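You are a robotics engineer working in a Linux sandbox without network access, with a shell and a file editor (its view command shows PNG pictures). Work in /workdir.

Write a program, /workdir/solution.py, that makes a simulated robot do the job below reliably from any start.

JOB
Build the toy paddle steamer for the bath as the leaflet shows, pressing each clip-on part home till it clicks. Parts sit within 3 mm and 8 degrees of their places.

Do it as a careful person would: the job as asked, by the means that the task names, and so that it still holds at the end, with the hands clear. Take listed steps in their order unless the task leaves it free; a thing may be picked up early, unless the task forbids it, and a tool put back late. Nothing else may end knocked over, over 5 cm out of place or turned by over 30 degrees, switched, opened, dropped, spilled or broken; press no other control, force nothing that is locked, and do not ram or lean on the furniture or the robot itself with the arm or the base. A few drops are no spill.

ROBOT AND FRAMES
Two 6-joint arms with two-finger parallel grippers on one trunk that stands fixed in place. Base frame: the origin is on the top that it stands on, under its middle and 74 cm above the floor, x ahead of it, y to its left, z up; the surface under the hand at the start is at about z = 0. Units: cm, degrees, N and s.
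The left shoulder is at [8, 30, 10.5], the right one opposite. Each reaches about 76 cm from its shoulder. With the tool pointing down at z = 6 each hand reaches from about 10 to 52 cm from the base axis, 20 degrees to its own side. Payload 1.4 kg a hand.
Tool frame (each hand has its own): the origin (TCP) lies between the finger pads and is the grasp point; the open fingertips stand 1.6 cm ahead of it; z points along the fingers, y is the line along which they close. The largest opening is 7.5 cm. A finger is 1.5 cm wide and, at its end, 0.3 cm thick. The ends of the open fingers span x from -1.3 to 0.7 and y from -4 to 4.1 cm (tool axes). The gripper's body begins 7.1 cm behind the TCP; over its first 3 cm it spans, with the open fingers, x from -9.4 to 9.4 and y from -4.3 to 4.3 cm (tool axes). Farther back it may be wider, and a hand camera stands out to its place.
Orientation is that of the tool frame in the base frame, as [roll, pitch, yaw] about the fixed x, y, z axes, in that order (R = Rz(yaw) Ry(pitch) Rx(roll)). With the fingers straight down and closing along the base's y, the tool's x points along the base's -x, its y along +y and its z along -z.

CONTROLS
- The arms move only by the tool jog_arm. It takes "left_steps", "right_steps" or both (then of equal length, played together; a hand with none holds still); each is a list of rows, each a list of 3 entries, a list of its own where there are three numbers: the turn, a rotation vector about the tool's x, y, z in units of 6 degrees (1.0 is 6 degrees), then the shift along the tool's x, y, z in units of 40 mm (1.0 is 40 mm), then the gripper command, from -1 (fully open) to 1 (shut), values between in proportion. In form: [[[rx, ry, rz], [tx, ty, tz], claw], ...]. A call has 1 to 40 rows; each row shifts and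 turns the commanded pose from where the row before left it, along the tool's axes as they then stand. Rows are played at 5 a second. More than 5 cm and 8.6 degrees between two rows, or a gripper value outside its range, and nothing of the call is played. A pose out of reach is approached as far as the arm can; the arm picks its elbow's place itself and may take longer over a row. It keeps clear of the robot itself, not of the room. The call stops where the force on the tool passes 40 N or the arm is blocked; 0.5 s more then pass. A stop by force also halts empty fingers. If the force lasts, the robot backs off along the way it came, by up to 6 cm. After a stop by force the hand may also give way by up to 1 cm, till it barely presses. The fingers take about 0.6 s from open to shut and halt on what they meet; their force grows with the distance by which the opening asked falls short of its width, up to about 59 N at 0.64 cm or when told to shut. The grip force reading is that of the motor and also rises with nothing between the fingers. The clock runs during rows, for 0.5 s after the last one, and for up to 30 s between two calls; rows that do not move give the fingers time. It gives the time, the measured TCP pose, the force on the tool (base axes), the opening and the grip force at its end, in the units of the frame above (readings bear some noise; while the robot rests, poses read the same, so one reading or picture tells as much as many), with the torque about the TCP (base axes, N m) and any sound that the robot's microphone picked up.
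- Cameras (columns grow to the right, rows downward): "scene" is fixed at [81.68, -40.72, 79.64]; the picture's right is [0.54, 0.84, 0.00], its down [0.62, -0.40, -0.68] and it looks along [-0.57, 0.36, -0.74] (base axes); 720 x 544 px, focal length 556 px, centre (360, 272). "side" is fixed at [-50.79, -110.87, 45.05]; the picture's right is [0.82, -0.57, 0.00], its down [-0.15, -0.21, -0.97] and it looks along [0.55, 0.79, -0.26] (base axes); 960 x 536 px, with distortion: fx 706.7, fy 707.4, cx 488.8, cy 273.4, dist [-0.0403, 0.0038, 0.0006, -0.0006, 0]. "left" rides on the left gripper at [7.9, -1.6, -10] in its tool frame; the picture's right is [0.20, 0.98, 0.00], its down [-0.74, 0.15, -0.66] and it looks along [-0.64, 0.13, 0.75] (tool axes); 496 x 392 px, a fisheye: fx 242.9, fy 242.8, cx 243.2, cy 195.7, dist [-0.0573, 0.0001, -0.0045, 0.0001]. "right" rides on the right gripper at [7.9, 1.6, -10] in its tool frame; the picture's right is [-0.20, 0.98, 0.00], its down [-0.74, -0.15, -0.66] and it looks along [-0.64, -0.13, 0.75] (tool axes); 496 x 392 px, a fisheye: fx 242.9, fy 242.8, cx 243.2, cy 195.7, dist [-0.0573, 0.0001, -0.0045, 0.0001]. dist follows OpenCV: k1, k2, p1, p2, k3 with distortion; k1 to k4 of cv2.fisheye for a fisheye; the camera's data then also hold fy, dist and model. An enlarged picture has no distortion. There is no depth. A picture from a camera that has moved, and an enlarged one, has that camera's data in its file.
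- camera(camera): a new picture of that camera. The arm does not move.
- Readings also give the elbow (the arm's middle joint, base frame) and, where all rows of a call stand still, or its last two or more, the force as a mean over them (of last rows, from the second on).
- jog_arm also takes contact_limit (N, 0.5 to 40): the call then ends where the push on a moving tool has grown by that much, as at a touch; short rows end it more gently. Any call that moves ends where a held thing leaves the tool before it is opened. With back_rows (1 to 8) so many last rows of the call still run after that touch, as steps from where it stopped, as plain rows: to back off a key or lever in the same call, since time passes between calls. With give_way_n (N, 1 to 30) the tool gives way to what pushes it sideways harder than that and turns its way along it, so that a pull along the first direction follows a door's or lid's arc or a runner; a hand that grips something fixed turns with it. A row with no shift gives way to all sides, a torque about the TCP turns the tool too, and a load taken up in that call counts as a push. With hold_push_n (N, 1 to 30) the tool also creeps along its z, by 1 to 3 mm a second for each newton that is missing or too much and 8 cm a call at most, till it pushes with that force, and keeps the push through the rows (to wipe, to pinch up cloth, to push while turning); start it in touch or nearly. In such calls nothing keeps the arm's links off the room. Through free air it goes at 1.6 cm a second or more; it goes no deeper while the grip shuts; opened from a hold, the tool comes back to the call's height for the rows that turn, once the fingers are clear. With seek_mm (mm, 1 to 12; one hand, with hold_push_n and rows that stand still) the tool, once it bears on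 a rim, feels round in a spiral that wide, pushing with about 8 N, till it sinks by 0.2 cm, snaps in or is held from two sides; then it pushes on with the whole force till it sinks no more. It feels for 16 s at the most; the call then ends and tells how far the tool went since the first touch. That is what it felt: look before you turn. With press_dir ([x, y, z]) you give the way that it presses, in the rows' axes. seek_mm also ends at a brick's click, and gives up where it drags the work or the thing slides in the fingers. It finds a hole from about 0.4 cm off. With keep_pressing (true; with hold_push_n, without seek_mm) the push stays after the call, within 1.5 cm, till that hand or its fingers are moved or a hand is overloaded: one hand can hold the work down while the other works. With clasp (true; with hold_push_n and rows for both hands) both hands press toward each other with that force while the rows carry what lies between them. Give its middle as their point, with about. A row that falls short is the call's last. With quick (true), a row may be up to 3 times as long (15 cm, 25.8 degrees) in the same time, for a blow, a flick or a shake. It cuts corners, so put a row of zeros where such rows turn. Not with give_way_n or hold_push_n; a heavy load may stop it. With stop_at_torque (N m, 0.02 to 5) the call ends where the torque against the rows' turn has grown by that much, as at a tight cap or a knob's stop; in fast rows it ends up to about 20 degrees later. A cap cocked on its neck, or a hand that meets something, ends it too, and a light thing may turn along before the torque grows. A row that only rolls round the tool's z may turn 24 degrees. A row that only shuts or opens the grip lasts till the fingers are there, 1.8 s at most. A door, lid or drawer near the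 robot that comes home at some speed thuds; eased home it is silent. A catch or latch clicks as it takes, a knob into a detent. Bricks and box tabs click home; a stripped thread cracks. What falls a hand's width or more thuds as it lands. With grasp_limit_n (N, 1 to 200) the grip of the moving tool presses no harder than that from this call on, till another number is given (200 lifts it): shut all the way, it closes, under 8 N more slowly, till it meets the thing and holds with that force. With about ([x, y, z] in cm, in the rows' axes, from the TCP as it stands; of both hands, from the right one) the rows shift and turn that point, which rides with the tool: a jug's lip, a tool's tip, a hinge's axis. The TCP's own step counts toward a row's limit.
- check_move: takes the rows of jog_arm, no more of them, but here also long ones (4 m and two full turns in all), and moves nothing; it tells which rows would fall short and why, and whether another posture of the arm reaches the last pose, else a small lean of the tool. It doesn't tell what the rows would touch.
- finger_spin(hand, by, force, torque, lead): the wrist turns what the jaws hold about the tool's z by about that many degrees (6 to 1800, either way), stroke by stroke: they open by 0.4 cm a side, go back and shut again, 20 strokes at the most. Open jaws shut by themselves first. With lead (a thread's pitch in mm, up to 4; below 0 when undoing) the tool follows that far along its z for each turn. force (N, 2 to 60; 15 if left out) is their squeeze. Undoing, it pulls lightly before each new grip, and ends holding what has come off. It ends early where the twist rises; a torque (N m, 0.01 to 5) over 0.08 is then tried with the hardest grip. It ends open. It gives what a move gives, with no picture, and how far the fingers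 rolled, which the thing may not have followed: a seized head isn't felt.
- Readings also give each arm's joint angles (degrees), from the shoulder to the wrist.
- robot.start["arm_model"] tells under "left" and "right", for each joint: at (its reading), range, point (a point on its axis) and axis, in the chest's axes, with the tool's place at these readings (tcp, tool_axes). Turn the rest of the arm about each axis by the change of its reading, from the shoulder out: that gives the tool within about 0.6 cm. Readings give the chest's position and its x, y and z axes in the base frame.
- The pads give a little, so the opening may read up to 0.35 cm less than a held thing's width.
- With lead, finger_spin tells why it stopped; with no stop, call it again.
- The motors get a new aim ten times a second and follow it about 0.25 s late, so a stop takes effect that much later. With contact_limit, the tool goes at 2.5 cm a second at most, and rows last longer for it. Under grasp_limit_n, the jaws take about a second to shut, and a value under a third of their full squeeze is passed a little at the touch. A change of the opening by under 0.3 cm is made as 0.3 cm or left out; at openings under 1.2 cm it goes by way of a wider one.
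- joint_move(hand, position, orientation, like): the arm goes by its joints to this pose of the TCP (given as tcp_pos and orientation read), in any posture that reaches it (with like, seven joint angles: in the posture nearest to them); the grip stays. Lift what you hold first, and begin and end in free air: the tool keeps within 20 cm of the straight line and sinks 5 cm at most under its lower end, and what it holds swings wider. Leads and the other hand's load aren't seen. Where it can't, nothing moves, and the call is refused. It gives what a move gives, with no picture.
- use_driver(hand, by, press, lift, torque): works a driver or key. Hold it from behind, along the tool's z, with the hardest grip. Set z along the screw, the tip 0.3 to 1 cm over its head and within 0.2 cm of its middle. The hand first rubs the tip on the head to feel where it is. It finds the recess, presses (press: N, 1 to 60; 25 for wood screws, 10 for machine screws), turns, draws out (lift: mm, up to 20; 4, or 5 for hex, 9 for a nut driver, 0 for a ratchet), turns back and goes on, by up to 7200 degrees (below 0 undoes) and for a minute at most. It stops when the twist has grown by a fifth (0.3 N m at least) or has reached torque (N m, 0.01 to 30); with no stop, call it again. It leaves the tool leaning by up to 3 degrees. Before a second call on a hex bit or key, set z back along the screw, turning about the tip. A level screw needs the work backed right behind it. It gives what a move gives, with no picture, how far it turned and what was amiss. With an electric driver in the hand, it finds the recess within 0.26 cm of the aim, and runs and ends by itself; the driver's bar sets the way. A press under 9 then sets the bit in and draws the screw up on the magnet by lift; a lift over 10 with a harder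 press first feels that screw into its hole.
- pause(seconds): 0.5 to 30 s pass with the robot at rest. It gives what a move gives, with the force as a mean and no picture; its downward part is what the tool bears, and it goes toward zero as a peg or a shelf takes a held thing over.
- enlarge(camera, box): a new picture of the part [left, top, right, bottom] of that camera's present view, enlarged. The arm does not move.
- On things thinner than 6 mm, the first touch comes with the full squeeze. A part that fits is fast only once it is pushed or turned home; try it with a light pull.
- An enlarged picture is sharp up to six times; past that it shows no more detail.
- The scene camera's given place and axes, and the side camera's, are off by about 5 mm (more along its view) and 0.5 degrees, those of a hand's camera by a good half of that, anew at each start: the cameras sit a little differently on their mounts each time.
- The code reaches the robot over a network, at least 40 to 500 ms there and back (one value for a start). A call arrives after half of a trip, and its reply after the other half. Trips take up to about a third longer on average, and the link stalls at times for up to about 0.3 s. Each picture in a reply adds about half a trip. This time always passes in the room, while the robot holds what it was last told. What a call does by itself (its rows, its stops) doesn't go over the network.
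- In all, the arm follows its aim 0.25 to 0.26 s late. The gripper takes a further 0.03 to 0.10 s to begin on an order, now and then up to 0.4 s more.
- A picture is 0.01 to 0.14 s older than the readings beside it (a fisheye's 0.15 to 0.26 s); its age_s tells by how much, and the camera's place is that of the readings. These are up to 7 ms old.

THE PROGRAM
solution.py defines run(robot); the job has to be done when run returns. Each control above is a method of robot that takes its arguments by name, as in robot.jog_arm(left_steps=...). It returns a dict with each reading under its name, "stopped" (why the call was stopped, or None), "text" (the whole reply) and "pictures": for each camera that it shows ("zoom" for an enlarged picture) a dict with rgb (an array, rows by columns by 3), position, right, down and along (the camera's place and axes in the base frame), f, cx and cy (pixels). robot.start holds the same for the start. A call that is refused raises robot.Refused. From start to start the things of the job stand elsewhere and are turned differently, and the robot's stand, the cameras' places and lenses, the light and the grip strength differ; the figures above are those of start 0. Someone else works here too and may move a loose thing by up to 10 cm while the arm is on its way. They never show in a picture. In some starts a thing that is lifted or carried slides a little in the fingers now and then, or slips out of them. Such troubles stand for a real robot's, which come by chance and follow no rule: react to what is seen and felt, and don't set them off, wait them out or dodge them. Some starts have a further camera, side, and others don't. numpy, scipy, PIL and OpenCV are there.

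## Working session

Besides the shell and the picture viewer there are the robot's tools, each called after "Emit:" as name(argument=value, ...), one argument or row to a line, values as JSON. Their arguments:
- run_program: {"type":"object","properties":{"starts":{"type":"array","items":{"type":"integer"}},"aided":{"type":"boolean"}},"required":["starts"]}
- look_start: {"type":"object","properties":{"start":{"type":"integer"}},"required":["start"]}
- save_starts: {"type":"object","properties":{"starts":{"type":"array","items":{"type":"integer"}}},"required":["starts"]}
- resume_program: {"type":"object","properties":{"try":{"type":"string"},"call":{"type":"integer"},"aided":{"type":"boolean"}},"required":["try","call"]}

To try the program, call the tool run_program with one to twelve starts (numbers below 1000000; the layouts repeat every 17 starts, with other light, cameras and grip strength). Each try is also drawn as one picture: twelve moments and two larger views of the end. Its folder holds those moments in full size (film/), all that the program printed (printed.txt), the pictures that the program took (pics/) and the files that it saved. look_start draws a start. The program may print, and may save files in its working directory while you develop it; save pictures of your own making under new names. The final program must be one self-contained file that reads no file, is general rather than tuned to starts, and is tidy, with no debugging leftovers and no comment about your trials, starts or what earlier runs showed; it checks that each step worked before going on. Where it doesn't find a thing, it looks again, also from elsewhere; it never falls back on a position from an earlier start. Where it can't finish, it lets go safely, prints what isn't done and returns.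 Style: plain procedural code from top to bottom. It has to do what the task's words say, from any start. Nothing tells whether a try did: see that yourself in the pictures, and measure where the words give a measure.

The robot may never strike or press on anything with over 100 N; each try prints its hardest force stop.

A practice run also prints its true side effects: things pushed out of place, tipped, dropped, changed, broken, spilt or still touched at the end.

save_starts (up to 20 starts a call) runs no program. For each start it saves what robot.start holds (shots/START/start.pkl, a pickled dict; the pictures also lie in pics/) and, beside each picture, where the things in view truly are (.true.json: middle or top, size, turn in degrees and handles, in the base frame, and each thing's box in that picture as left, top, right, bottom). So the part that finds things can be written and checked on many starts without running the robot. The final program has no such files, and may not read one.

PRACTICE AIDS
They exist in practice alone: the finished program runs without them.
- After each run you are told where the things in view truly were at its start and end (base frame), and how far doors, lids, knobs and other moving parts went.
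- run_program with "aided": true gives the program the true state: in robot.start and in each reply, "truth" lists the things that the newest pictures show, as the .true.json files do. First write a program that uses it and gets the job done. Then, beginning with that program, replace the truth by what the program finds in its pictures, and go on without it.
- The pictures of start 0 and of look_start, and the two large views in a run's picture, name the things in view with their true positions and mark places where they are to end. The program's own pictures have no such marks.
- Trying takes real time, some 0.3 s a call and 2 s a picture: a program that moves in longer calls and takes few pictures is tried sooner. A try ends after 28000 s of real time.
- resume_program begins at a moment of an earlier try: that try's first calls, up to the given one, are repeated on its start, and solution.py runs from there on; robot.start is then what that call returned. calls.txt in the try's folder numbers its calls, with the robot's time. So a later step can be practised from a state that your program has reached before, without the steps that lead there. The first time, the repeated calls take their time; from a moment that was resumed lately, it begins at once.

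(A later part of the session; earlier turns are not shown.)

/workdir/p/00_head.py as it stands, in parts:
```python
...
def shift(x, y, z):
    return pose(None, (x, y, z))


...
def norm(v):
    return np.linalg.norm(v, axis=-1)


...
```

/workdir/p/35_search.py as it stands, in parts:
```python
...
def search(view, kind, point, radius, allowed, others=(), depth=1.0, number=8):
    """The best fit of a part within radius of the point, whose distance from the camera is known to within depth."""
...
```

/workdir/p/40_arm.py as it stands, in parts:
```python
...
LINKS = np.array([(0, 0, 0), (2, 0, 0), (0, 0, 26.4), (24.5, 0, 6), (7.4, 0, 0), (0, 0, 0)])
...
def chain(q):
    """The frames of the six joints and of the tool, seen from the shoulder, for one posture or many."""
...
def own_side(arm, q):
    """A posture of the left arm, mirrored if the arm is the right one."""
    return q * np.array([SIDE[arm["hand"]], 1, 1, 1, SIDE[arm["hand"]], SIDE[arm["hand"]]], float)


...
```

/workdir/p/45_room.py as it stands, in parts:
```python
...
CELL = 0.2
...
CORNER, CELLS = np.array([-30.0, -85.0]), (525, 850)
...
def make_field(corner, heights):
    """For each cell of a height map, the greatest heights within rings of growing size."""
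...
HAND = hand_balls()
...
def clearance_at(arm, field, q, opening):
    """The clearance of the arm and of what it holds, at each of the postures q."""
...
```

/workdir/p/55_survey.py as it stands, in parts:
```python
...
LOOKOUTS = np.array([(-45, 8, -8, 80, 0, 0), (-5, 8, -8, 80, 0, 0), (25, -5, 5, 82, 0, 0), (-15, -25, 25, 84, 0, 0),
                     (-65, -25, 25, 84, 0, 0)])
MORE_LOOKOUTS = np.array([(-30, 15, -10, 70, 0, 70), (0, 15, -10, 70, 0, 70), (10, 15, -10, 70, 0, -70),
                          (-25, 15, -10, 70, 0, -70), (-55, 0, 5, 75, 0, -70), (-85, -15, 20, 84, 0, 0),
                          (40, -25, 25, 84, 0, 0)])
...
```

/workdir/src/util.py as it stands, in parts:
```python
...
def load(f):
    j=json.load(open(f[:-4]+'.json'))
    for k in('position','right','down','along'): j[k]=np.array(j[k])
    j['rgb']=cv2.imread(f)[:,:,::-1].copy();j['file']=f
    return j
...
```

```bash
cd /workdir && cat p/85_dev.py p/90_run.py p/20_shapes.py build.py; cat lg.sh
```

```text
import pickle
np.set_printoptions(precision=2, suppress=True, linewidth=200)
DEV = dict(n=0, world=None, t0=time.time(), show=True)


def note(*a):
    w = DEV["world"]
    t = max(arm["reply"]["time_s"] for arm in w["arms"].values()) if w else 0
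    with open("log.txt", "a") as f:
        print("%6.1f #%d c%.0f" % (t, DEV.get("call", 0), time.process_time()), *["%.2f" % x if isinstance(x, float) else x for x in a], file=f)


def show(tag, view, bodies, others=()):
    if not DEV["show"]:
        return
    im = np.clip(view["image"] @ np.linalg.inv(OPPONENT).T, 0, 255).astype(np.uint8)
    if len(bodies):
        p = edge_points(view, bodies, others, 400)
        if len(p["uv"]):
            w, s = edge_peaks(view, p, 3)
            for uv, ok in zip(p["uv"] + .5, (s * np.exp(-.5 * (w / .8) ** 2)).sum(1) > .1):
                cv2.rectangle(im, (int(uv[0]), int(uv[1])), (int(uv[0]) + 1, int(uv[1]) + 1), (0, 255, 0) if ok else (255, 0, 255), -1)
    DEV["n"] += 1
    os.makedirs("d", exist_ok=True)
    cv2.imwrite("d/%03d_%s.jpg" % (DEV["n"], tag), im[:, :, ::-1], [cv2.IMWRITE_JPEG_QUALITY, 85])
    note("   pic", DEV["n"], tag)


def keep(tag, view, others=(), **data):
    names = {id(s): k for k, s in SHAPES.items()}; names.update({id(FINGERS[1]): 1, id(FINGERS[-1]): -1, id(PALM): "palm"})
    os.makedirs("k", exist_ok=True); DEV["k"] = DEV.get("k", 0) + 1
    pickle.dump(dict(data, png=cv2.imencode(".png", DEV["rgb"])[1], view={k: v for k, v in view.items() if k != "image"}, call=DEV.get("call"),
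                     others=[(names[id(s)], T) for s, T in others]), open("k/%03d_%s.pkl" % (DEV["k"], tag), "wb"))


def save(world, name="world.pkl"):
    robot = world["robot"]; world["call"] = DEV.get("call", 0); note("saved", name, "call", world["call"])
    for a in list(world["arms"].values()) + [world]: a["robot"] = None
    pickle.dump(world, open(name, "wb"))
    for a in list(world["arms"].values()) + [world]: a["robot"] = robot


def restore(robot, path):
    world = DEV["world"] = pickle.load(open(path, "rb"))
    world["robot"] = robot; robot.n = world.get("call", 0); world.setdefault("clicks", 0)
    for a in world["arms"].values(): a["robot"] = robot; a["world"] = world
    for p in world["parts"]: p.setdefault("moves", 0); p.setdefault("last", None); p["failed"] = 0
    return world


class Spy:
    """Logs what is unusual in the replies and keeps the truth."""
    KNOWN = ("tcp_pos", "orientation", "wrist_", "finger_gap", "gripper_force", "joint", "elbow", "chest", "time_s", "of its own", "mean force", "stops so far")

    def __init__(self, robot):
        self.robot, self.start, self.Refused, self.n = robot, robot.start, robot.Refused, 0

    def __getattr__(self, name):
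        def call(**k):
            r = getattr(self.robot, name)(**k)
            self.n += 1; DEV["call"] = self.n
            if "truth" in r: DEV["truth"] = r["truth"]
            odd = [l[:230] for l in r["text"].splitlines() if l.strip() and not l.startswith(("truth", "picture", "left_", "right_", "chest", "time_s", "stops so far")) and not any(x in l for x in ("of its own", "mean force")) and name != "check_move"]
            if odd: note("ODD", name, self.n, odd)
            return r
        return call
def run(robot):
    world = {}
    DEV["world"] = world; world["arms"] = {"left": dict(reply=robot.start)}  #DEV
    if RESUME: world = restore(robot, RESUME[0])  #DEV
    if not RESUME and not set_up(robot, world):
        return
    for k, step in enumerate(LEAFLET):
        if RESUME and not RESUME[1] <= k < RESUME[2]: continue  #DEV
        save(world, "w%02d.pkl" % k)  #DEV
        note("STEP", k, step["kind"])  #DEV
        if not any(part["seated"] and part["kind"] == step["onto"] for part in world["parts"]):
            continue
        if step["kind"] in ("motor", "cabin", "guard"):
            save_from_the_boat(world, step)
        clicks = world["clicks"]
        try: part = do_step(world, step)
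        except Exception:
            import traceback; note(traceback.format_exc()); print("CRASH in step", k); return
        note("RESULT", step["kind"], bool(part), "clicks", world["clicks"] - clicks)  #DEV
        if part and world["clicks"] == clicks and k > 2:
            note("PRESS RESULT", step["kind"], press_home(world, part))
        if not part:
            print("not done", step["kind"])
    save(world, "w19.pkl")  #DEV
    for arm in world["arms"].values():
        travel(world, arm, own_side(arm, PARK))
# ---------------------------------------------------------------- the shapes, each with its foot at z = 0

STERN = [(-12.8, 0), (-12.51, 2.19), (-11.3, 3.71), (-9.53, 4.3)]
BOW = [(13.09, 0), (11.5, 1.89), (9.0, 3.49), (6.11, 4.3)]


def both_sides(outline):
    return outline + [(x, -y) for x, y in outline if y]


def socket(x, a, b):
    ends, sides = box(a, a + 0.22, -b - 0.22, b + 0.22, 0.4, 1.12, "blue"), box(-a, a, b, b + 0.22, 0.4, 1.12, "blue")
    return [put(s, shift(x, 0, 0)) for s in twice(ends, sides)]


def hull_shape():
    top, aft, fore, beam, inner, slot, half = 3.96, STERN[-1][0], BOW[-1][0], 4.31, 3.9, -0.5, 0.36
    solids = [prism(both_sides(end), 0, top, "blue") for end in (STERN, BOW)]
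    solids += [box(aft, fore, -inner, inner, 0, 0.4, "blue")]
    solids += mirrored(box(slot - half, slot + half, inner, beam, 0, 2.75, "blue"), *[
        slab([(end, 0), (slot + s * half, 0), (slot + s * half, top - 0.35), (slot + s * 0.55, top), (end, top)],
             inner, beam, "blue") for end, s in ((aft, -1), (fore, 1))])
    solids += [pin(x, 0, 0.29, top, top + 1.59, "blue") for x in (-10.9, 9.5)]
    return solids + socket(-6.9, 1.755, 1.555) + socket(3.5, 1.45, 1.45)


def deck_shape():
    top = 0.4
    solids = [prism(both_sides(STERN + BOW), 0, top, "tan")]
    for x in (-4.4, 3.4):
        solids += mirrored(box(x - 0.79, x + 0.79, 4.2, 6.59, 0.04, top, "tan"),
                           pin(x, 5.5, 0.245, top, top + 0.69, "tan", 0.06))
    block = [(0.4 + i * (4.18 - u), j * (1.965 - v)) for i in (1, -1) for j in (1, -1)
             for u, v in ((0, 0.3), (0.03, 0.17), (0.1, 0.08), (0.18, 0.03), (0.3, 0))]
    solids += [prism(block, top, 1.56, "tan"),
               put(lathe([(1.17, top), (1.17, 0.9), (1.0, 0.9), (1.0, top)], "tan"), shift(6.98, 0, 0))]
    return solids + [put(spot(r, "none"), shift(x, 0, top)) for x, r in ((-10.9, 0.34), (-6.9, 0.43), (9.5, 0.34))]


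def motor_shape():
    return [box(-1.6, 1.6, -1.4, 1.4, 0, 3.2, "green", 0.13), pin(0, 0, 0.25, 3.2, 5.4, "steel", 0.12)]


def ballast_shape():
    return [box(-1.29, 1.29, -1.29, 1.29, 0, 2.385, "steel")]


def shaft_shape():
    """The paddle shaft lies along y, with its axis at z = 0."""
    r, half, axle, inside, outside = 0.85, 3.74, 0.3, 4.8, 6.19
    tube = lathe([(axle, -inside), (axle, -half), (r - 0.08, -half), (r, 0.08 - half), (r, half - 0.08),
                  (r - 0.08, half), (axle, half), (axle, inside)], "white")
    disc = lathe([(0, inside), (0.4, inside), (0.4, 5.29), (1.9, 5.29), (1.9, 5.7), (0.4, 5.7), (0.4, outside),
                  (0, outside)], "red", 24)
    blades = [put(box(-2.59, 2.59, inside, outside, -0.1, 0.1, "red"), pose(ry(a))) for a in range(0, 180, 30)]
    return [put(tube, pose(rx(-90)))] + mirrored(put(disc, pose(rx(-90))), *blades)


def mast_shape():
    return [lathe([(0, 1.5), (0.3, 1.5), (0.3, 0), (0.745, 0), (0.745, 1.99), (0.595, 2.45), (0.595, 5.5), (0.345, 5.5),
                   (0.345, 9.11), (0.265, 9.19), (0, 9.19)], "white")]


def lantern_shape():
    return [lathe([(0, 1.4), (0.32, 1.4), (0.32, 0), (0.685, 0), (0.685, 2.08), (0.785, 2.08), (0.785, 3.2),
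                   (0.89, 3.2), (0.18, 3.9), (0, 3.9)], ["black"] * 4 + ["cream"] * 2 + ["black"] * 3)]


def barrel_shape():
    half = [(0, 0), (0.76, 0), (0.83, 0.31), (0.85, 0.6), (0.85, 0.79)]
    return [lathe(half + [(r, 2.585 - z) for r, z in half[::-1]],
                  ["brown"] * 3 + ["black", "brown", "black"] + ["brown"] * 3)]


def knob_shape():
    neck, top, corner = 1.38, 2.8, 0.42
    blade = [(i * (1.4 - corner + corner * np.cos(a)), z + j * corner * (np.sin(a) - 1))
             for i in (1, -1) for z, j in ((neck, -1), (top, 1)) for a in np.radians(np.arange(0, 91, 18))]
    return [lathe([(0, 1.2), (0.36, 1.2), (0.36, 0), (0.6, 0), (0.6, neck), (0, neck)], "yellow"),
            slab(blade, -0.275, 0.275, "yellow")]


def cabin_shape():
    a, b, top = 4.65, 2.45, 2.98
    return ([box(-a, a, -b, b, 0, top, "white"), box(2.26, 3.94, -1.23, 1.23, top, top + 0.7, "white"),
             put(oblong(2 * a - 0.8, 2 * b - 0.8, "none"), pose(rx(180)))]
            + [pin(x, 0, 0.6, top, 4.0, "white", 0.1) for x in (-3.3, -0.3)]
            + twice(*[put(spot(0.43, "glass"), pose(rx(90), (1.7 * k, -b - 0.03, 1.99))) for k in range(-2, 3)]))


def guard_shape():
    arch = [(2.78, 0), (3.0, 0.17), (2.26, 1.16), (1.21, 1.81), (0, 2.04)]
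    eye = lathe([(0.29, 0), (0.75, 0), (0.75, 0.78), (0.29, 0.78), (0.29, 0)], "yellow")
    return [slab(arch + [(-x, z) for x, z in arch[:-1]], -1.15, 1.15, "yellow"),
            put(oblong(5.3, 1.9, "none"), pose(rx(180))),
            lathe([(0.9, 1.6), (0.9, 2.08), (0, 2.08)], "yellow"), pin(0, 0, 0.44, 2.08, 2.98, "yellow")
            ] + twice(put(eye, shift(3.9, 0, 0)), box(2.5, 3.4, -0.45, 0.45, 0, 0.57, "yellow"))


def wheelhouse_shape():
    a, b, top = 1.29, 1.69, 2.38
    return ([box(-a, a, -b, b, 0, top, "teal"), pin(0, 0, 0.395, top, 2.99, "teal"),
             put(oblong(1.8, 2.6, "none"), pose(rx(180)))]
            + twice(put(oblong(1.6, 0.81, "glass"), pose(rx(90), (0, -b - 0.01, 1.59))),
                    put(oblong(2.4, 0.81, "glass"), pose(rz(90) @ rx(90), (a + 0.01, 0, 1.59)))))


def funnel_shape():
    return [lathe([(0.7, 0), (1.0, 0), (1.0, 3.6), (1.045, 3.6), (1.045, 4.6), (0.635, 4.6), (0.635, 3.6),
                   (0.635, 0.07), (0.7, 0)], ["red"] * 2 + ["black"] * 4 + ["red"] * 2)]


def ring_shape():
    return [lathe([(0.675, 0), (1.117, 0), (1.297, 0.196), (1.297, 0.589), (1.117, 0.785), (0.675, 0.785),
                   (0.52, 0.63), (0.52, 0.155), (0.675, 0)], "orange")]


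def roof_shape():
    return [lathe([(0, 0.7), (0.45, 0.7), (0.45, 0), (1.79, 0), (1.79, 0.79), (1.07, 1.18), (0.45, 1.43), (0, 1.5)],
                  "red", 32)]


def basket_shape():
    return [lathe([(0.41, 0), (1.045, 0), (1.045, 0.49), (1.14, 0.49), (1.14, 1.495), (0.84, 1.495), (0.84, 0.49),
                   (0.41, 0.49), (0.41, 0)], "black")]


def flag_shape():
    r = 0.695
    return [lathe([(0, 1.2), (0.4, 1.2), (0.4, 0.08), (0.46, 0), (r, 0), (r, 1.12), (r, 1.18), (r, 1.9), (0.565, 2.0),
                   (0, 2.0)], ["purple"] * 5 + ["none"] + ["purple"] * 3),
            slab([(-0.6, 0.5), (-0.6, 1.9), (-2.99, 1.18)], -0.04, 0.04, "purple")]


MAST_PEG = (33, -10, 0)


def board_shape():
    """The board with its cradle, rails and pegs, in the boat's frame."""
    solids = [box(-39.44, 38.45, -20.97, 8.93, -0.9, 0, "wood"), put(oblong(76.42, 28.43, "mat"), shift(-0.5, -6.02, 0))]
    solids += mirrored(*[box(x - 0.78, x + 0.78, 4.39, 5.2, 0, 1.36, "wood") for x in (-8.0, 4.7)])
    solids += [box(x - 0.4, x + 0.4, -1.19, 1.19, 0, 1.36, "wood") for x in (-13.28, 13.58)]
    solids += [box(x - 0.28, x + 0.28, -5.6, 7.55, 0, 0.38, "wood") for x in (-22.8, -19.2)]
    solids += [box(x - 0.4, x + 0.4, -16.35, -11.4, 0, 0.8, "wood") for x in (-8.3, 6.7)]
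    pegs = ((-29, -17, 0.4, 0.48), (-35, -17, 0.4, 0.48), (-22, -16, 0.3, 0.48), (-27, -9.5, 0.3, 0.78),
            (-35, -9.5, 0.25, 0.78), (-35, -2, 0.2, 0.78), (25, -3, 0.5, 0.78), (19.5, -3, 0.5, 0.78),
            (*MAST_PEG[:2], 0.25, 0.78))
    return solids + [pin(x, y, r, 0, high, "wood") for x, y, r, high in pegs]


# A finger in the tool's frame, with its pad at y = 0: z, then its back and front in x and its inside and outside in y.
FINGER = np.array([(1.33, -0.7, 0.61, 0, 0.24), (-1.6, -3.03, 0.76, 0.05, 0.655), (-5.9, -6.9, 1.0, 0.32, 2.3),
                   (-6.6, -9.4, 1.0, 0.37, 2.3)])


def finger_shape():
    rings = [[(x, y, z) for x in (back, front) for y in (inner, outer)] for z, back, front, inner, outer in FINGER]
    return [convex(a + b, "hand") for a, b in zip(rings, rings[1:])]


import sys,glob,re
# build.py dev [main file] | final
dev=sys.argv[1]=='dev';out=''
files=[f for f in sorted(glob.glob('/workdir/p/[0-8]*.py')) if dev or 'dev' not in f]+[sys.argv[2] if len(sys.argv)>2 else '/workdir/p/90_run.py']
for f in files:
    s=open(f).read().rstrip('\n')+'\n\n\n'
    if not dev: s=''.join(l for l in s.splitlines(True) if '#DEV' not in l)
    out+=s
import os
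if dev: out+='RESUME = %r\n'%(eval(os.environ.get('RES','None')),)
if dev: out+='''_run = run


def run(robot):
    import traceback
    try:
        _run(Spy(robot))
    except Exception:
        note(traceback.format_exc());print("CRASH", traceback.format_exc().splitlines()[-1])
'''
out=out.rstrip('\n')+'\n';compile(out,'solution.py','exec');open('/workdir/solution.py','w').write(out);print(len(out.splitlines()),'lines')
exec(open('/workdir/lint.py').read())
#!/bin/bash
# lg.sh RUN from to [extra -v pattern]
f=$(ls -d runs/*$1 | tail -1)/log.txt
awk -v a=${2:-0} -v b=${3:-99999} '$1+0>=a && $1+0<=b' $f | grep -v "ODD jog_arm [0-9]* ..stops so far[^,]*, the hardest at [0-9]* N.. ..stops so far.. None\|  pic \|rested\|candidate\|travel.*short 0\|travel.*short [1-9]${4:+\|$4}" | sed -E 's/ c[0-9]+ / /; s/\[ +/[/g; s/  +/ /g' | cut -c1-${W:-170}
```

```bash
cd /workdir && cat runs/025_*/log.txt runs/026_*/log.txt | grep "ODD" | grep -o "heard[^']*" | sort | uniq -c | sort -rn | head -20; cat runs/025_*/log.txt | grep "ODD" | grep -v "heard" | sed -E 's/^.*ODD //; s/[0-9]+(\.[0-9]+)?/N/g' | cut -c1-260 | sort | uniq -c | sort -rn | head -14; cat x/sync.py | head -40; for s in runs/025_*; do tail -1 $s/log.txt | cut -c1-40; done; free -m
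```

```text
     44 heard
     31 heard: snap
      9 heard: thud
      2 heard: pop
      1 heard: thud, thud, thud
      1 heard: pop, pop
   3469 jog_arm N ['stops so far: N, the hardest at N N'] ['stops so far'] None
    180 jog_arm N ['stops so far: N, the hardest at N N'] ['right hand out of reach, approached as far as the arm can', 'stops so far'] None
     56 jog_arm N ["right hand out of reach, approached as far as the arm can: row N (row N: the arm would meet the robot's body; short by N cm and N degrees)", 'stops so far: N, the hardest at N N'] ['right hand out of reach, approached as far as the arm can', 'stops
     43 jog_arm N ['stops so far: N, the hardest at N N'] ['left hand out of reach, approached as far as the arm can', 'stops so far'] None
     20 jog_arm N ['stops so far: N, the hardest at N N', 'stopped in row N (right hand): the force on the tool passed its limit at N N (the readings are from after the stop); the commanded pose is now the measured one'] ['stops so far', 'stopped in row N (right hand)
     14 jog_arm N [] ['right hand out of reach, approached as far as the arm can'] None
     12 jog_arm N ['the right tool went since the first touch: [N, N, -N]', 'stops so far: N, the hardest at N N'] ['the right tool went since the first touch', 'stops so far'] None
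     12 jog_arm N ['the right tool went since the first touch: [-N, N, -N]'] ['the right tool went since the first touch'] None
     12 jog_arm N ["left hand out of reach, approached as far as the arm can: row N (row N: the arm would meet the robot's body; short by N cm and N degrees)", 'stops so far: N, the hardest at N N'] ['left hand out of reach, approached as far as the arm can', 'stops s
     10 jog_arm N ['right hand out of reach, approached as far as the arm can: row N (row N: the arm would meet the other arm; short by N cm and N degrees)', 'stops so far: N, the hardest at N N'] ['right hand out of reach, approached as far as the arm can', 'stops so
      9 jog_arm N ['the right tool went since the first touch: [-N, N, -N]', 'stops so far: N, the hardest at N N'] ['the right tool went since the first touch', 'stops so far'] None
      7 jog_arm N ['the right tool went since the first touch: [-N, N, N]'] ['the right tool went since the first touch'] None
      7 jog_arm N ['stops so far: N, the hardest at N N', 'stopped in row N (left hand): the force on the tool passed its limit at N N (the readings are from after the stop); the commanded pose is now the measured one'] ['stops so far', 'stopped in row N (left hand)']
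      7 jog_arm N ['left hand out of reach, approached as far as the arm can: row N (row N: the arm would meet the other arm; short by N cm and N degrees)', 'stops so far: N, the hardest at N N'] ['left hand out of reach, approached as far as the arm can', 'stops so f
def run(robot):
    import pickle
    world = DEV["world"] = dict(robot=robot, parts=[], clicks=0)
    world["arms"] = {h: make_arm(world, robot, h) for h in SIDE}
    left, right = world["arms"].values()
    def txt(r): return [l[:300] for l in r["text"].splitlines() if not l.startswith(("left_", "right_", "chest"))]
    def jm(arm, q):
        T = arm["shoulder"] @ chain(q)[6]
        t = arm["reply"]["time_s"]
        try:
            r = robot.joint_move(hand=arm["hand"], position=T[:3, 3].tolist(), orientation=Rotation.from_matrix(T[:3, :3]).as_euler("xyz", degrees=True).tolist(), like=list(arm["reply"][arm["hand"] + "_joint angles"]))
        except robot.Refused as e:
            note("REFUSED", q, str(e)[:300]); return
        read(arm, r); arm["aim"] = np.array(q, float)
        note("jm", q, "q-aim", arm["q"] - q, "dt %.1f" % (r["time_s"] - t), txt(r))
    N = np.array([0, 0, 5, 70, 0, 0.])
    jog(left, [N, np.array([80, 0, 5, 65, 0, 0])]); jog(right, [N])
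    note("q-aim", right["q"] - right["aim"], right["reply"]["right_joint angles"])
    jm(right, right["aim"]); jm(right, right["q"]); jm(right, N + [3, 2, 0, 0, 5, 5]); jm(right, N + [40, 15, -10, -10, 30, 90]); jm(right, N)
    for j, v in ((3, 100), (4, 97), (5, 130)):
        q = N.copy(); q[j] = v
        path = [right["aim"]] + list(between(right["aim"], q, 4, 8)); path += [path[-1]]
        T = chain(np.array(path))[:, 6]
        rows = [[(np.degrees(rotvec(D[:3, :3])) / 6).tolist(), (D[:3, 3] / 4).tolist(), -1] for D in [inv(a) @ b for a, b in zip(T, T[1:])]]
        read(right, robot.jog_arm(right_steps=rows)); note("limit", j, len(rows), right["q"], txt(right["reply"]), [k for k in right["reply"] if "_" not in k])
        right["aim"] = right["q"]; jog(right, [N]); note("   back", right["q"] - N)
        jm(right, N)
    rng = np.random.default_rng(0); out = []
    while len(out) < 450:
        q = rng.uniform([-60, -40, -60, 0, -60, -115], [110, 70, 70, 86, 60, 115])
        T = right["shoulder"] @ chain(q)[6]
        if not (1 < T[2, 3] < 20 and T[2, 2] < -0.5 and (T[1, 3] > -25 or T[0, 3] < 22) and 0 < T[0, 3] < 45): continue
        mid = np.r_[q[0], -10, 0, 45, 0, 0]
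        path = [N] + list(between(N, mid, 12, 24)) + list(between(mid, q, 5, 12))
        if len(path) > 41: continue
        T = chain(np.array(path))[:, 6]
        rows = [[(np.degrees(rotvec(D[:3, :3])) / 6).tolist(), (D[:3, 3] / 4).tolist(), -1] for D in [inv(a) @ b for a, b in zip(T, T[1:])]]
        try: t = robot.check_move(right_steps=rows)["text"]
        except robot.Refused as e: t = "REFUSED " + str(e)
        out.append((np.array(path), t))
4919.6 #2914 c538 ODD jog_arm 2914 ['sto
2296.9 #1402 c233 ODD jog_arm 1402 ['sto
5039.6 #3006 c475 ODD jog_arm 3006 ['sto
5362.9 #3666 c588 ODD jog_arm 3666 ['sto
5073.1 #2903 c537 ODD jog_arm 2903 ['sto
               total        used        free      shared  buff/cache   available
Mem:            3984         386        3581          13         281        3597
Swap:              0           0           0
```

```bash
cd /workdir && ls runs/026*/ && tail -12 x/sync.py | cut -c1-220; ls -t *.py | head -8; cat t19.py; cat t20.py; cat cmp.py | head -30; cat rep.py; cat dev.py | head -40
```

```text
calls.txt
check.pkl
film
film.png
log.txt
pics
printed.txt
solution.py
        q = rng.uniform([-60, -40, -60, 0, -60, -115], [110, 70, 70, 86, 60, 115])
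        T = right["shoulder"] @ chain(q)[6]
        if not (1 < T[2, 3] < 20 and T[2, 2] < -0.5 and (T[1, 3] > -25 or T[0, 3] < 22) and 0 < T[0, 3] < 45): continue
        mid = np.r_[q[0], -10, 0, 45, 0, 0]
        path = [N] + list(between(N, mid, 12, 24)) + list(between(mid, q, 5, 12))
        if len(path) > 41: continue
        T = chain(np.array(path))[:, 6]
        rows = [[(np.degrees(rotvec(D[:3, :3])) / 6).tolist(), (D[:3, 3] / 4).tolist(), -1] for D in [inv(a) @ b for a, b in zip(T, T[1:])]]
        try: t = robot.check_move(right_steps=rows)["text"]
        except robot.Refused as e: t = "REFUSED " + str(e)
        out.append((np.array(path), t))
    pickle.dump(out, open("check.pkl", "wb"))
solution.py
sm.py
build.py
t21.py
t19.py
t20.py
t18.py
cmp.py
# offline run of the planner: t19.py [layouts] [-k kinds]
from cmp import *
import dev
a=sys.argv[1:];kinds=None
if '-k' in a: kinds=a[a.index('-k')+1].split(',');a=a[:a.index('-k')]
def fixed(s):
    w=W(s);tr=truth(s);P=[];B=[]
    for p in w['parts']: p['failed']=0;p['moves']=0
    bad={(2,'ballast'):(36.2,13.4,2.1),(7,'roof'):(49.8,-42.3,1.3),(13,'roof'):(38.2,-55.7,1.7),(15,'roof'):(52,-36.3,1.7)}
    for p in w['parts'][1:]:
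        if (s,p['kind']) in bad: p['T']=shift(*(np.array(bad[s,p['kind']])-SHAPES[p['kind']]['middle']))
        c=middle_of(p['kind'],p['T']);ts=[t for t in tr if NAMES.get(t['name'])==p['kind']]
        t=min(ts,key=lambda t:norm(c-t['centre'])) if ts else None
        if t and norm(c-t['centre'])<5: P.append(p);B.append(t['centre'])
    hx=37.45 if s==0 else 42.45;hy=w['boat'][1,3];hy=np.round((hy+7.5)/5)*5-7.53
    M=w['boat']@inv(pose(rz(-90),(hx,hy,.9)))
    for p,b in zip(P,B): p['T']=shift(*(apply(M,b)-middle_of(p['kind'],p['T'])))@p['T']
    return w
def lean(T): return np.degrees(np.arccos(min(-T[2,2],1)))
txt=['']
def carry(w,m):
    p=m['part'];p['moves']+=1
    txt[0]+='%s%s%.0f(%d>%d)'%('' if p['kind']==txt[1] else '['+p['kind']+']',m['arm']['hand'][0],m['price'],lean(m['start']@m['grasp']),lean(m['end']@m['grasp']))
    p['T']=m['end'];p['seated']=m['last']
dev.carry=carry
if __name__=='__main__':
 for s in [int(x) for x in a] or range(17):
    w=fixed(s);out=[];t0=time.process_time()
    for step in LEAFLET:
        parts=[p for p in w['parts'] if p['kind']==step['kind'] and not p['seated']];txt[:]=['',step['kind']]
        part=parts[0]
        if not kinds: save_from_the_boat(w,step)
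        for k in range(6 if not kinds or step['kind'] in kinds else 0):
            ms=[m for m in (plan_move(w,p,step) for p in parts) if m]
            if not ms:
                if any(clear_the_way(w,p,step,99) for p in parts): continue
                txt[0]+='NONE%s'%np.round(middle_of(part['kind'],part['T']),0);break
            m=min(ms,key=lambda m:m['price']);part=m['part'];carry(w,m)
            if m['last']: break
        part['T'],part['seated']=seat_of(w,step),True
        if txt[0] and (kinds or not re.fullmatch(r'[lr][1-5]\(\d+>[0-4]?\d\)',txt[0])): out.append(step['kind'][:3]+' '+txt[0])
    print(s,'%.0fs'%(time.process_time()-t0),' '.join(out),flush=True)
from t19 import *
def diag(w,part,P,lift,spare,pressed):
    kind=part['kind'];field=room(w,part);G,width,price=grasps(kind)
    T=(P@twins(kind))[:,None]@G
    twin,g=np.nonzero((T[...,2,2]<-.2)&(np.abs(T[...,2,1])<.55));T=T[twin,g]
    own=hand_clearance(own_field(kind,P,-99),T,width[g]+ROOM_TO_TAKE);hc=hand_clearance(field,T,width[g]+spare)
    L=np.degrees(np.arccos(np.clip(-T[:,2,2],-1,1)))
    txt='  n %d own %d hand %d '%(len(T),(own>.03).sum(),((own>.03)&(hc>.04)).sum());res=set()
    for a in w['arms'].values():
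        q=posture(a,T);ok=(own>.03)&(hc>.04)&(leeway(q)>1);ok2=ok&(leeway(posture(a,shift(0,0,lift)@T))>1);ok3=ok2&(arm_clearance(field,frames_of(a,q))>.04)
        txt+='| %s reach %d lift %d arm %d '%(a['hand'],ok.sum(),ok2.sum(),ok3.sum());res|={(int(x)//504,int(x)//7%72*5) for x in g[ok3]}
    d={}
    for b,a in sorted(res):
        l=d.setdefault(b,[])
        if l and l[-1][1]==a-5: l[-1][1]=a
        else: l.append([a,a])
    print(txt,d)
for s,kind,n in eval(sys.argv[1]):
    w=fixed(s);k=[i for i,st in enumerate(LEAFLET) if st['kind']==kind][-1]
    part=[p for p in w['parts'] if p['kind']==kind][n]
    for st in LEAFLET[:k]:
        p=[p for p in w['parts'] if p['kind']==st['kind'] and not p['seated'] and p is not part][0];p['T'],p['seated']=seat_of(w,st),True
    print(s,kind,middle_of(kind,part['T']),'z axis',part['T'][:3,2],'x',part['T'][:3,0])
    diag(w,part,levelled(kind,part['T']),2,1.0,False);diag(w,part,seat_of(w,LEAFLET[k]),LEAFLET[k]['entry']+1.55,.6,True)
# cmp.py run_dir ... : compare world.pkl with truth
from dev import *
NAMES={'ballast weight':'ballast','clockwork motor':'motor','paddle shaft':'shaft','boat deck':'deck','life ring':'ring','cargo barrel':'barrel','lookout basket':'basket','winding knob':'knob','boat cabin':'cabin','paddle guard':'guard','boat funnel':'funnel','wheelhouse':'wheelhouse','wheelhouse roof':'roof'}
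def truth(s):
    t={}
    for f in glob.glob(f'/workdir/shots/{s%17}/pics/*.true.json'):
        for th in json.load(open(f))['things']: t[(th['name'],tuple(th['centre']))]=th
    return list(t.values())
if __name__=='__main__':
  for d in sys.argv[1:]:
    w=pickle.load(open(d+'/world.pkl','rb'));s=int(d.split('start')[1].strip('/'))
    print(d,'boat',w['boat'][:3,3],np.degrees(np.arctan2(w['boat'][1,0],w['boat'][0,0])))
    tr=truth(s)
    for p in w['parts'][1:]:
        if p['T'] is None: print('  ',p['kind'],'MISSING');continue
        c=apply(p['T'],SHAPES[p['kind']]['middle']);ts=[t for t in tr if NAMES.get(t['name'])==p['kind']]
        t=min(ts,key=lambda t:norm(c-t['centre'])) if ts else None
        print('   %-10s'%p['kind'],c,'tilt %3.0f'%np.degrees(np.arccos(p['T'][2,2])),*(('off',c-t['centre'],'tilt',t.get('tilt')) if t else ()))
def W(s):
    return pickle.load(open(sorted(glob.glob(f'/workdir/runs/0[12][901]_start{s}/world.pkl'))[-1],'rb'))
import re
def setfn(text,file='/workdir/p/20_shapes.py'):
    s=open(file).read()
    for t in re.split(r'\n\n\n(?=def )',text.strip('\n')):
        fn=re.match(r'def (\w+)\(',t).group(1);m=re.search(r'^def '+fn+r'\(',s,re.M)
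        if m is None: s=s.rstrip('\n')+'\n\n\n'+t+'\n\n\n';continue
        a=m.start();b=s.find('\n\n\n',a);b=len(s.rstrip('\n')) if b<0 else b
        s=s[:a]+t+s[b:]
    open(file,'w').write(s.rstrip('\n')+'\n\n\n')
def sub(file,a,b,n=1):
    file='/workdir/'+file;s=open(file).read();assert s.count(a)>=1,('missing',a);assert n==0 or s.count(a)==n,(s.count(a),a);open(file,'w').write(s.replace(a,b))
# dev loader: from dev import *
import sys,glob,pickle,json,time,re,os
sys.path.insert(0,'/workdir/src')
for _f in sorted(glob.glob('/workdir/p/[0-9]*.py')): exec(compile(open(_f).read(),_f,'exec'))
from util import load,mosaic,crop,sheet,ortho,proj,back
def note(*a):
    if DEV.get('verbose'): print(*a)
DEV['show']=False
def draw(view,bodies,others=(),rgb=None,k=1,count=1500):
    im=np.clip(view['image']@np.linalg.inv(OPPONENT).T,0,255).astype(np.uint8) if rgb is None else rgb.copy()
    im=cv2.resize(im,None,fx=k,fy=k,interpolation=cv2.INTER_CUBIC)
    p=edge_points(view,bodies,others,count)
    if len(p['uv']):
        w,s=edge_peaks(view,p,3);g=(s*np.exp(-.5*(w/.8)**2)).sum(1)>.1
        for uv,ok in zip((p['uv']+.5)*k,g): cv2.rectangle(im,(int(uv[0]),int(uv[1])),(int(uv[0])+(k>1),int(uv[1])+(k>1)),(0,255,0) if ok else (255,0,255),-1)
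    return im
def label(im,t):
    im=np.ascontiguousarray(im);cv2.putText(im,t,(3,14),0,.45,(0,0,0),3);cv2.putText(im,t,(3,14),0,.45,(255,255,0),1);return im
def logs(ss=(0,1,4,7,10,12)): return {s:pickle.load(open(f'/workdir/runs/007_start{s}/log.pkl','rb')) for s in ss}
```

```bash
cd /workdir && cat t21.py | cut -c1-240; python t21.py 2>&1 | tail -30 | cut -c1-200
```

```text
from cmp import *
ims=[]
for s in (1,2,3,5,8,12,14,15,16):
    im=cv2.imread(f'shots/{s}/pics/000_scene.png');ims.append(label(cv2.resize(im,(600,453)),str(s)))
cv2.imwrite('v/s.jpg',np.vstack([np.hstack(ims[i:i+3]) for i in (0,3,6)]))
print(sorted({t['name'] for s in range(17) for t in truth(s)}))
print(truth(3)[0])
['ballast weight', 'boat cabin', 'boat deck', 'boat funnel', 'boat mast', 'cargo barrel', 'clockwork motor', 'life ring', 'lookout basket', 'paddle guard', 'paddle shaft', 'wheelhouse', 'wheelhouse ro
{'name': 'ballast weight', 'centre': [38.9, 33.0, 2.1], 'size': [2.6, 2.6, 2.4], 'yaw': 57.0, 'tilt': 0, 'foot_top_z': [0.9, 3.3], 'box': [260, 81, 303, 126]}
```

```bash
cd /workdir && cat > t22.py <<'E'
from dev import *
out=pickle.load(open(glob.glob('runs/026*/check.pkl')[0],'rb'))
sh=shift(6,-30,10.5);rows=[]
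for path,t in out:
    m=re.search(r'row (\d+): the arm would meet (the [a-z\' ]+)',t)
    n=int(m.group(1)) if m else None
    F=sh@chain(path);T=F[:,6]
    shoulder,elbow,wrist,hand=(F[:,j,None,:3,3] for j in (1,2,3,4))
    fb=np.concatenate([elbow+np.linspace(0,1,5)[:,None]*(wrist-elbow),hand],1)
    hb=HAND[:,:3]@np.swapaxes(T[:,:3,:3],1,2)+T[:,None,:3,3]
    def d(c): return np.minimum((norm(fb[...,:2]-c)-4.8).min(1),(norm(hb[...,:2]-c)-HAND[:,3]).min(1))
    dt,do=d((0,0)),d((6,30))
    if m: rows.append((m.group(2),dt[n],do[n],dt[n-1],do[n-1]))
    else: rows.append(('ok',dt.min(),do.min(),0,0))
for k in set(r[0] for r in rows):
    a=np.array([r[1:] for r in rows if r[0]==k]);print(k,len(a),'trunk',np.percentile(a[:,0],[0,5,25,50,75,90,95,100]),'other',np.percentile(a[:,1],[0,5,25,50,75,90,95,100]))
a=np.array([r[1:3] for r in rows if 'body' in r[0]]);print(np.sort(a[:,0])[-25:])
a=np.array([r[1:3] for r in rows if 'other' in r[0]]);print(np.sort(a[:,1])[-25:])
E
python t22.py
```

```text
the other arm 16 trunk [-2.45 -0.71  1.26  4.54  6.01  6.7   7.09  7.74] other [-0.53  0.08  1.98  2.56  3.45  4.51  4.83  5.32]
the robot's body 125 trunk [-3.44 -2.68 -0.93  1.49 16.54 23.11 24.76 34.49] other [ 5.42 16.7  23.05 25.6  41.47 52.7  54.45 62.3 ]
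ok 309 trunk [-2.53  1.85 10.11 16.74 23.16 24.91 25.61 25.77] other [ 3.84 12.57 22.36 32.6  47.53 53.2  53.98 55.18]
[20.13 20.76 20.81 21.26 21.45 21.45 21.9  22.21 22.23 22.35 22.95 23.07 23.13 23.18 23.2  23.86 24.14 24.31 24.87 25.33 25.38 25.68 27.79 27.9  34.49]
[-0.53  0.28  1.09  1.91  2.    2.05  2.49  2.54  2.57  2.68  2.71  3.45  3.47  4.36  4.66  5.32]
```

```bash
cd /workdir && cat >> t22.py <<'E'
print('---')
res=[]
for path,t in out:
    m=re.search(r'row (\d+): the arm would meet (the [a-z\' ]+)',t)
    n=int(m.group(1)) if m else len(path)-1
    F=sh@chain(path[:n+1]);T=F[:,6]
    shoulder,elbow,wrist,hand=(F[:,j,None,:3,3] for j in (1,2,3,4))
    fb=np.concatenate([elbow+np.linspace(0,1,5)[:,None]*(wrist-elbow),hand],1)
    hb=HAND[:,:3]@np.swapaxes(T[:,:3,:3],1,2)+T[:,None,:3,3]
    def d(c): return np.minimum((norm(fb[...,:2]-c)-4.8).min(1),(norm(hb[...,:2]-c)-HAND[:,3]).min(1))
    ends = np.array([(9, 0, -11), (0, 0, 0), (-8, 0, -7)]) @ np.swapaxes(T[:, :3, :3], 1, 2) + T[:, None, :3, 3]
    share = np.clip(((ends - shoulder) * (elbow - shoulder)).sum(-1, keepdims=True) / norm(LINKS[2]) ** 2, 0, 1)
    own=norm(ends - shoulder - share * (elbow - shoulder)).min(1) - 7
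    col=(norm(hb[...,:2]-(6,-30))-HAND[:,3]).min(1)
    res.append((bool(m),d((0,0)).min()-6.5,d((6,30)).min()-7,own.min(),col.min(),T[-1,2,3]))
res=np.array(res);c=res[:,1:4].min(1)
print('bad & predicted ok',((res[:,0]>0)&(c>0)).sum(),'of',res[:,0].sum(),' good & predicted bad',((res[:,0]==0)&(c<0)).sum())
print(res[(res[:,0]>0)&(c>0)])
print(np.sort(res[res[:,0]==0,4])[:20])
E
python t22.py | sed -n '/---/,$p'
```

```text
---
bad & predicted ok 26 of 141.0  good & predicted bad 52
[[ 1.    4.74 23.01  5.48 10.27  2.04]
 [ 1.   16.57 46.02  1.54  6.19  4.27]
 [ 1.    4.67 17.95  0.03  4.78  2.32]
 [ 1.   15.85 39.92  2.36  7.69  6.23]
 [ 1.   15.71 39.02  0.83  4.35  3.56]
 [ 1.    9.33 27.42  2.45  7.31  2.4 ]
 [ 1.   14.76 41.97  0.38  5.18  8.49]
 [ 1.   14.95 41.92  1.39  5.46  5.82]
 [ 1.   10.19 40.28  0.27  4.08  4.37]
 [ 1.    4.37 32.61  3.78  7.73  6.32]
 [ 1.   12.72 42.7   3.2   7.35  8.77]
 [ 1.   12.87 30.46  1.65  5.26  5.41]
 [ 1.    7.32 28.47  0.98  5.36  4.08]
 [ 1.   16.63 46.72  0.2   4.97  3.66]
 [ 1.   15.73 45.36  2.91  6.67  4.25]
 [ 1.   16.45 39.9   2.79  6.8   4.68]
 [ 1.    5.67 24.44  5.01  6.77  3.98]
 [ 1.    6.16 32.82  6.45 11.18  2.58]
 [ 1.    7.92 22.54  1.49  9.    7.9 ]
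 [ 1.   17.34 47.41  3.93  8.01  8.93]
 [ 1.   15.4  44.92  1.67  5.64  1.58]
 [ 1.   17.38 46.64  1.35  8.4   3.4 ]
 [ 1.   17.07 46.27  7.28  9.91  5.87]
 [ 1.   11.19 38.75  1.08  3.64  8.54]
 [ 1.   10.36 32.73  0.16  4.73  3.99]
 [ 1.   17.1  46.3   8.36 10.83  2.23]]
[1.27 1.72 3.17 3.6  3.8  3.87 4.02 4.5  4.69 4.84 4.92 5.1  5.16 5.38 5.83 5.89 5.96 5.96 6.15 6.62]
```

```bash
cd /workdir && cat >> t22.py <<'E'
print('+++')
data=[]
for (path,t),r in zip(out,res):
    if r[1:4].min()<0: continue
    m=re.search(r'row (\d+): the arm would meet (the [a-z\' ]+)',t)
    n=int(m.group(1)) if m else len(path)-1
    T=(sh@chain(path[:n+1]))[:,6]
    hb=HAND[:,:3]@np.swapaxes(T[:,:3,:3],1,2)+T[:,None,:3,3]-(6,-30,0)
    data.append((bool(m),hb.reshape(-1,3),np.tile(HAND[:,3],len(T)),path[n],t[:200]))
best=[]
for a in (4,5,6,7,8,9,10,11,12):
 for b in (8,10,12,14,16):
  for h in (2,4,6,8,12,16):
   for x0 in (0,2):
    g=np.array([(norm(np.maximum(np.abs(p-(x0,0,0))-(a,b,h),0))-r).min() for _,p,r,_,_ in data]);bad=np.array([d[0] for d in data])
    best.append((int((bad&(g>0)).sum()),int((~bad&(g<=0)).sum()),a,b,h,x0))
print(sorted(best,key=lambda b:3*b[0]+b[1])[:12])
for d in data:
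    if d[0]: 
        k=(norm(d[1][:,:2])-d[2]).argmin();print(d[3],d[1][k])
E
python t22.py | sed -n '/+++/,$p'
```

```text
+++
[(1, 17, 7, 14, 8, 2), (1, 17, 9, 14, 8, 0), (4, 10, 5, 14, 8, 2), (4, 10, 7, 14, 8, 0), (2, 17, 5, 10, 12, 2), (3, 14, 6, 14, 8, 2), (2, 17, 7, 10, 12, 0), (3, 14, 8, 14, 8, 0), (3, 15, 7, 12, 8, 2), (1, 21, 8, 14, 8, 2), (3, 15, 9, 12, 8, 0), (0, 24, 9, 14, 8, 2)]
[ 56.42  -1.33  48.67  66.81  35.52 -75.36] [ 4.68 11.13  9.31]
[-35.14 -13.02  55.42  75.42  13.06  86.29] [ 6.94 -3.96 11.  ]
[ 69.85  -2.5   61.63  38.39 -49.66 -14.72] [ 6.52  2.18 11.26]
[ 23.17 -18.95  46.22  76.3   14.46 -63.81] [ 8.87  3.36 14.42]
[ 28.59   3.87  50.92  74.86   4.16 -46.71] [ 4.48 -0.03  2.89]
[51.04  0.21 48.09 64.34  9.09 30.47] [-0.36  9.4  16.28]
[13.22 -8.16 43.04 82.5   9.26 25.71] [ 3.78  6.22 22.61]
[ 5.58 -4.05 52.46 75.15 17.87 27.28] [ 3.77  6.55 20.09]
[-42.01 -35.22  58.22  49.93  -9.   -26.08] [-1.1  -6.08 12.81]
[ 42.56 -16.01  50.52  77.36  12.07  70.85] [ 5.1   8.05 13.35]
[-38.4  -26.34  51.46  77.03 -22.62 -76.76] [ 5.91 -6.99 13.8 ]
[ 45.96 -31.55  56.52  75.87  -7.96 -78.31] [ 6.28  3.21 12.9 ]
[ 46.36 -25.85  58.18  56.33  42.86 -57.09] [7.19 1.99 7.67]
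[-13.08 -28.74  56.82  56.49  28.04 -46.06] [ 3.84 -5.94 10.34]
[-33.81 -16.31  51.81  73.33 -26.74  67.56] [ 6.21 -5.76 12.11]
[ 26.9  -20.95  52.16  73.15   1.01 -66.29] [ 8.51  1.23 12.85]
[ 56.07 -36.52  59.51  64.68  33.38 -84.19] [ 3.53  7.81 10.39]
[31.61  6.42 61.43 43.62 48.65 49.84] [ 4.87 12.04  6.88]
[ 59.66  -1.94  41.    84.47  -4.85 -50.72] [8.12 4.17 6.99]
[ -9.3  -31.7   52.57  70.51 -23.42 -88.98] [ 9.7  -1.51 12.75]
[-42.8  -15.38  59.76  67.54  10.32  97.21] [ 4.04 -6.25  8.81]
[-38.22  19.09  47.56  63.6  -40.87 -14.93] [ 4.13 -9.65 16.01]
[-49.28  -5.37  60.5   54.95 -47.04 -70.47] [  4.78 -10.69   4.76]
[ 26.37 -28.86  55.55  70.72  34.71  22.08] [-0.59  5.71 19.79]
[ 42.4   -6.15  57.33  76.25 -39.75  73.86] [-1.55  6.66  9.11]
[-48.3    0.9   49.95  71.6  -45.43 113.41] [  6.26 -10.97   7.47]
```

```bash
cd /workdir && cat > t22.py <<'E'
from cmp import *
out=pickle.load(open(glob.glob('runs/026*/check.pkl')[0],'rb'))
arm=dict(hand='right',shoulder=shift(6,-30,10.5),errors=np.zeros(24),held=None)
xy = CORNER + CELL * (np.moveaxis(np.indices(CELLS), 0, -1) + 0.5)
for r,h,rt,ht in ((5,15,5.6,12),(10,18,6.5,30),(9,18,6.5,30),(10,15,6.5,25),(11,18,6.5,30),(10,20,7,30)):
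    H=np.full(CELLS,-9,np.float32)
    for s in (1,-1): H[(np.abs(xy-(6,30*s))<(4.2,10.2)).all(-1)]=2;H[norm(xy-(6,30*s))<r]=h
    H[norm(xy)<rt]=ht
    f=make_field(CORNER,H);res=[]
    for path,t in out:
        m=re.search(r'row (\d+): the arm would meet',t);n=int(m.group(1)) if m else len(path)-1
        res.append((bool(m),clearance_at(arm,f,path[:n+1],7.5).min()))
    res=np.array(res);print(r,h,rt,ht,'missed',np.round(res[(res[:,0]>0)&(res[:,1]>0),1],1),'false',((res[:,0]==0)&(res[:,1]<0)).sum(),'look',clearance_at(arm,f,own_side(arm,np.vstack([LOOKOUTS,MORE_LOOKOUTS,[[85,-10,5,82,0,0],[-35,-20,5,65,0,0],[-60,-20,5,75,0,0]]])),0).round(1))
E
python t22.py
```

```text
5 15 5.6 12 missed [1.6 1.6 0.8 1.  0.9 1.6 1.6 1.6 1.6 1.6 1.6 1.6 1.6 1.1 1.6 1.6 1.6 1.  0.5 1.6 1.6 0.5 1.6 1.6 1.6 1.6 1.6 0.5 1.6 1.6 1.6 0.1 1.6 1.6 1.6 1.6 0.5 1.6 0.6 1.6 0.7 0.9 1.6 1.6 1.6 1.6 1.6 0.3 1.6
 1.6 1.6 0.5 1.6 1.6 1.6 1.6 1.6 0.6 0.6 1.6 1.6 1.1 1.6 1.6 0.5 1.6 1.6 0.3 1.  1.6 0.3 1.6 1.6 1.6 1.6 1.1] false 27 look [1.6 1.6 1.6 0.8 0.8 1.6 1.6 1.6 1.6 1.6 1.6 0.8 1.6 1.6 1.6]
10 18 6.5 30 missed [0.3] false 106 look [ 1.6  1.6  1.6  0.8  0.8  1.6  1.6  1.6  1.6  0.8 -0.7  0.8  1.6  1.6  1.6]
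9 18 6.5 30 missed [0.1 0.3 0.1] false 99 look [ 1.6  1.6  1.6  0.8  0.8  1.6  1.6  1.6  1.6  0.8 -0.7  0.8  1.6  1.6  1.6]
10 15 6.5 25 missed [0.8 0.8 0.6 0.8 1.4 1.5 0.8 0.8 1.1 0.8 1.5 1.4 0.9 1.4 0.8 0.8 0.8 0.8 1.5 0.8 0.8 0.8 1.5 0.8 0.8 0.8 1.1 1.4 0.8 0.8 1.6 0.8] false 96 look [ 1.6  1.6  1.6  0.8  0.8  1.6  1.6  1.6  1.6  1.5 -0.7  0.8  1.6  1.6  1.6]
11 18 6.5 30 missed [0.3] false 116 look [ 1.6  1.6  1.6  0.8  0.8  1.6  1.6  1.6  1.6  0.8 -0.7  0.8  1.6  1.6  1.6]
10 20 7 30 missed [] false 117 look [ 1.6  1.6  1.6  0.8  0.8  1.6  1.6  1.6  1.6  0.8 -1.3  0.8  1.6  1.6  1.6]
```

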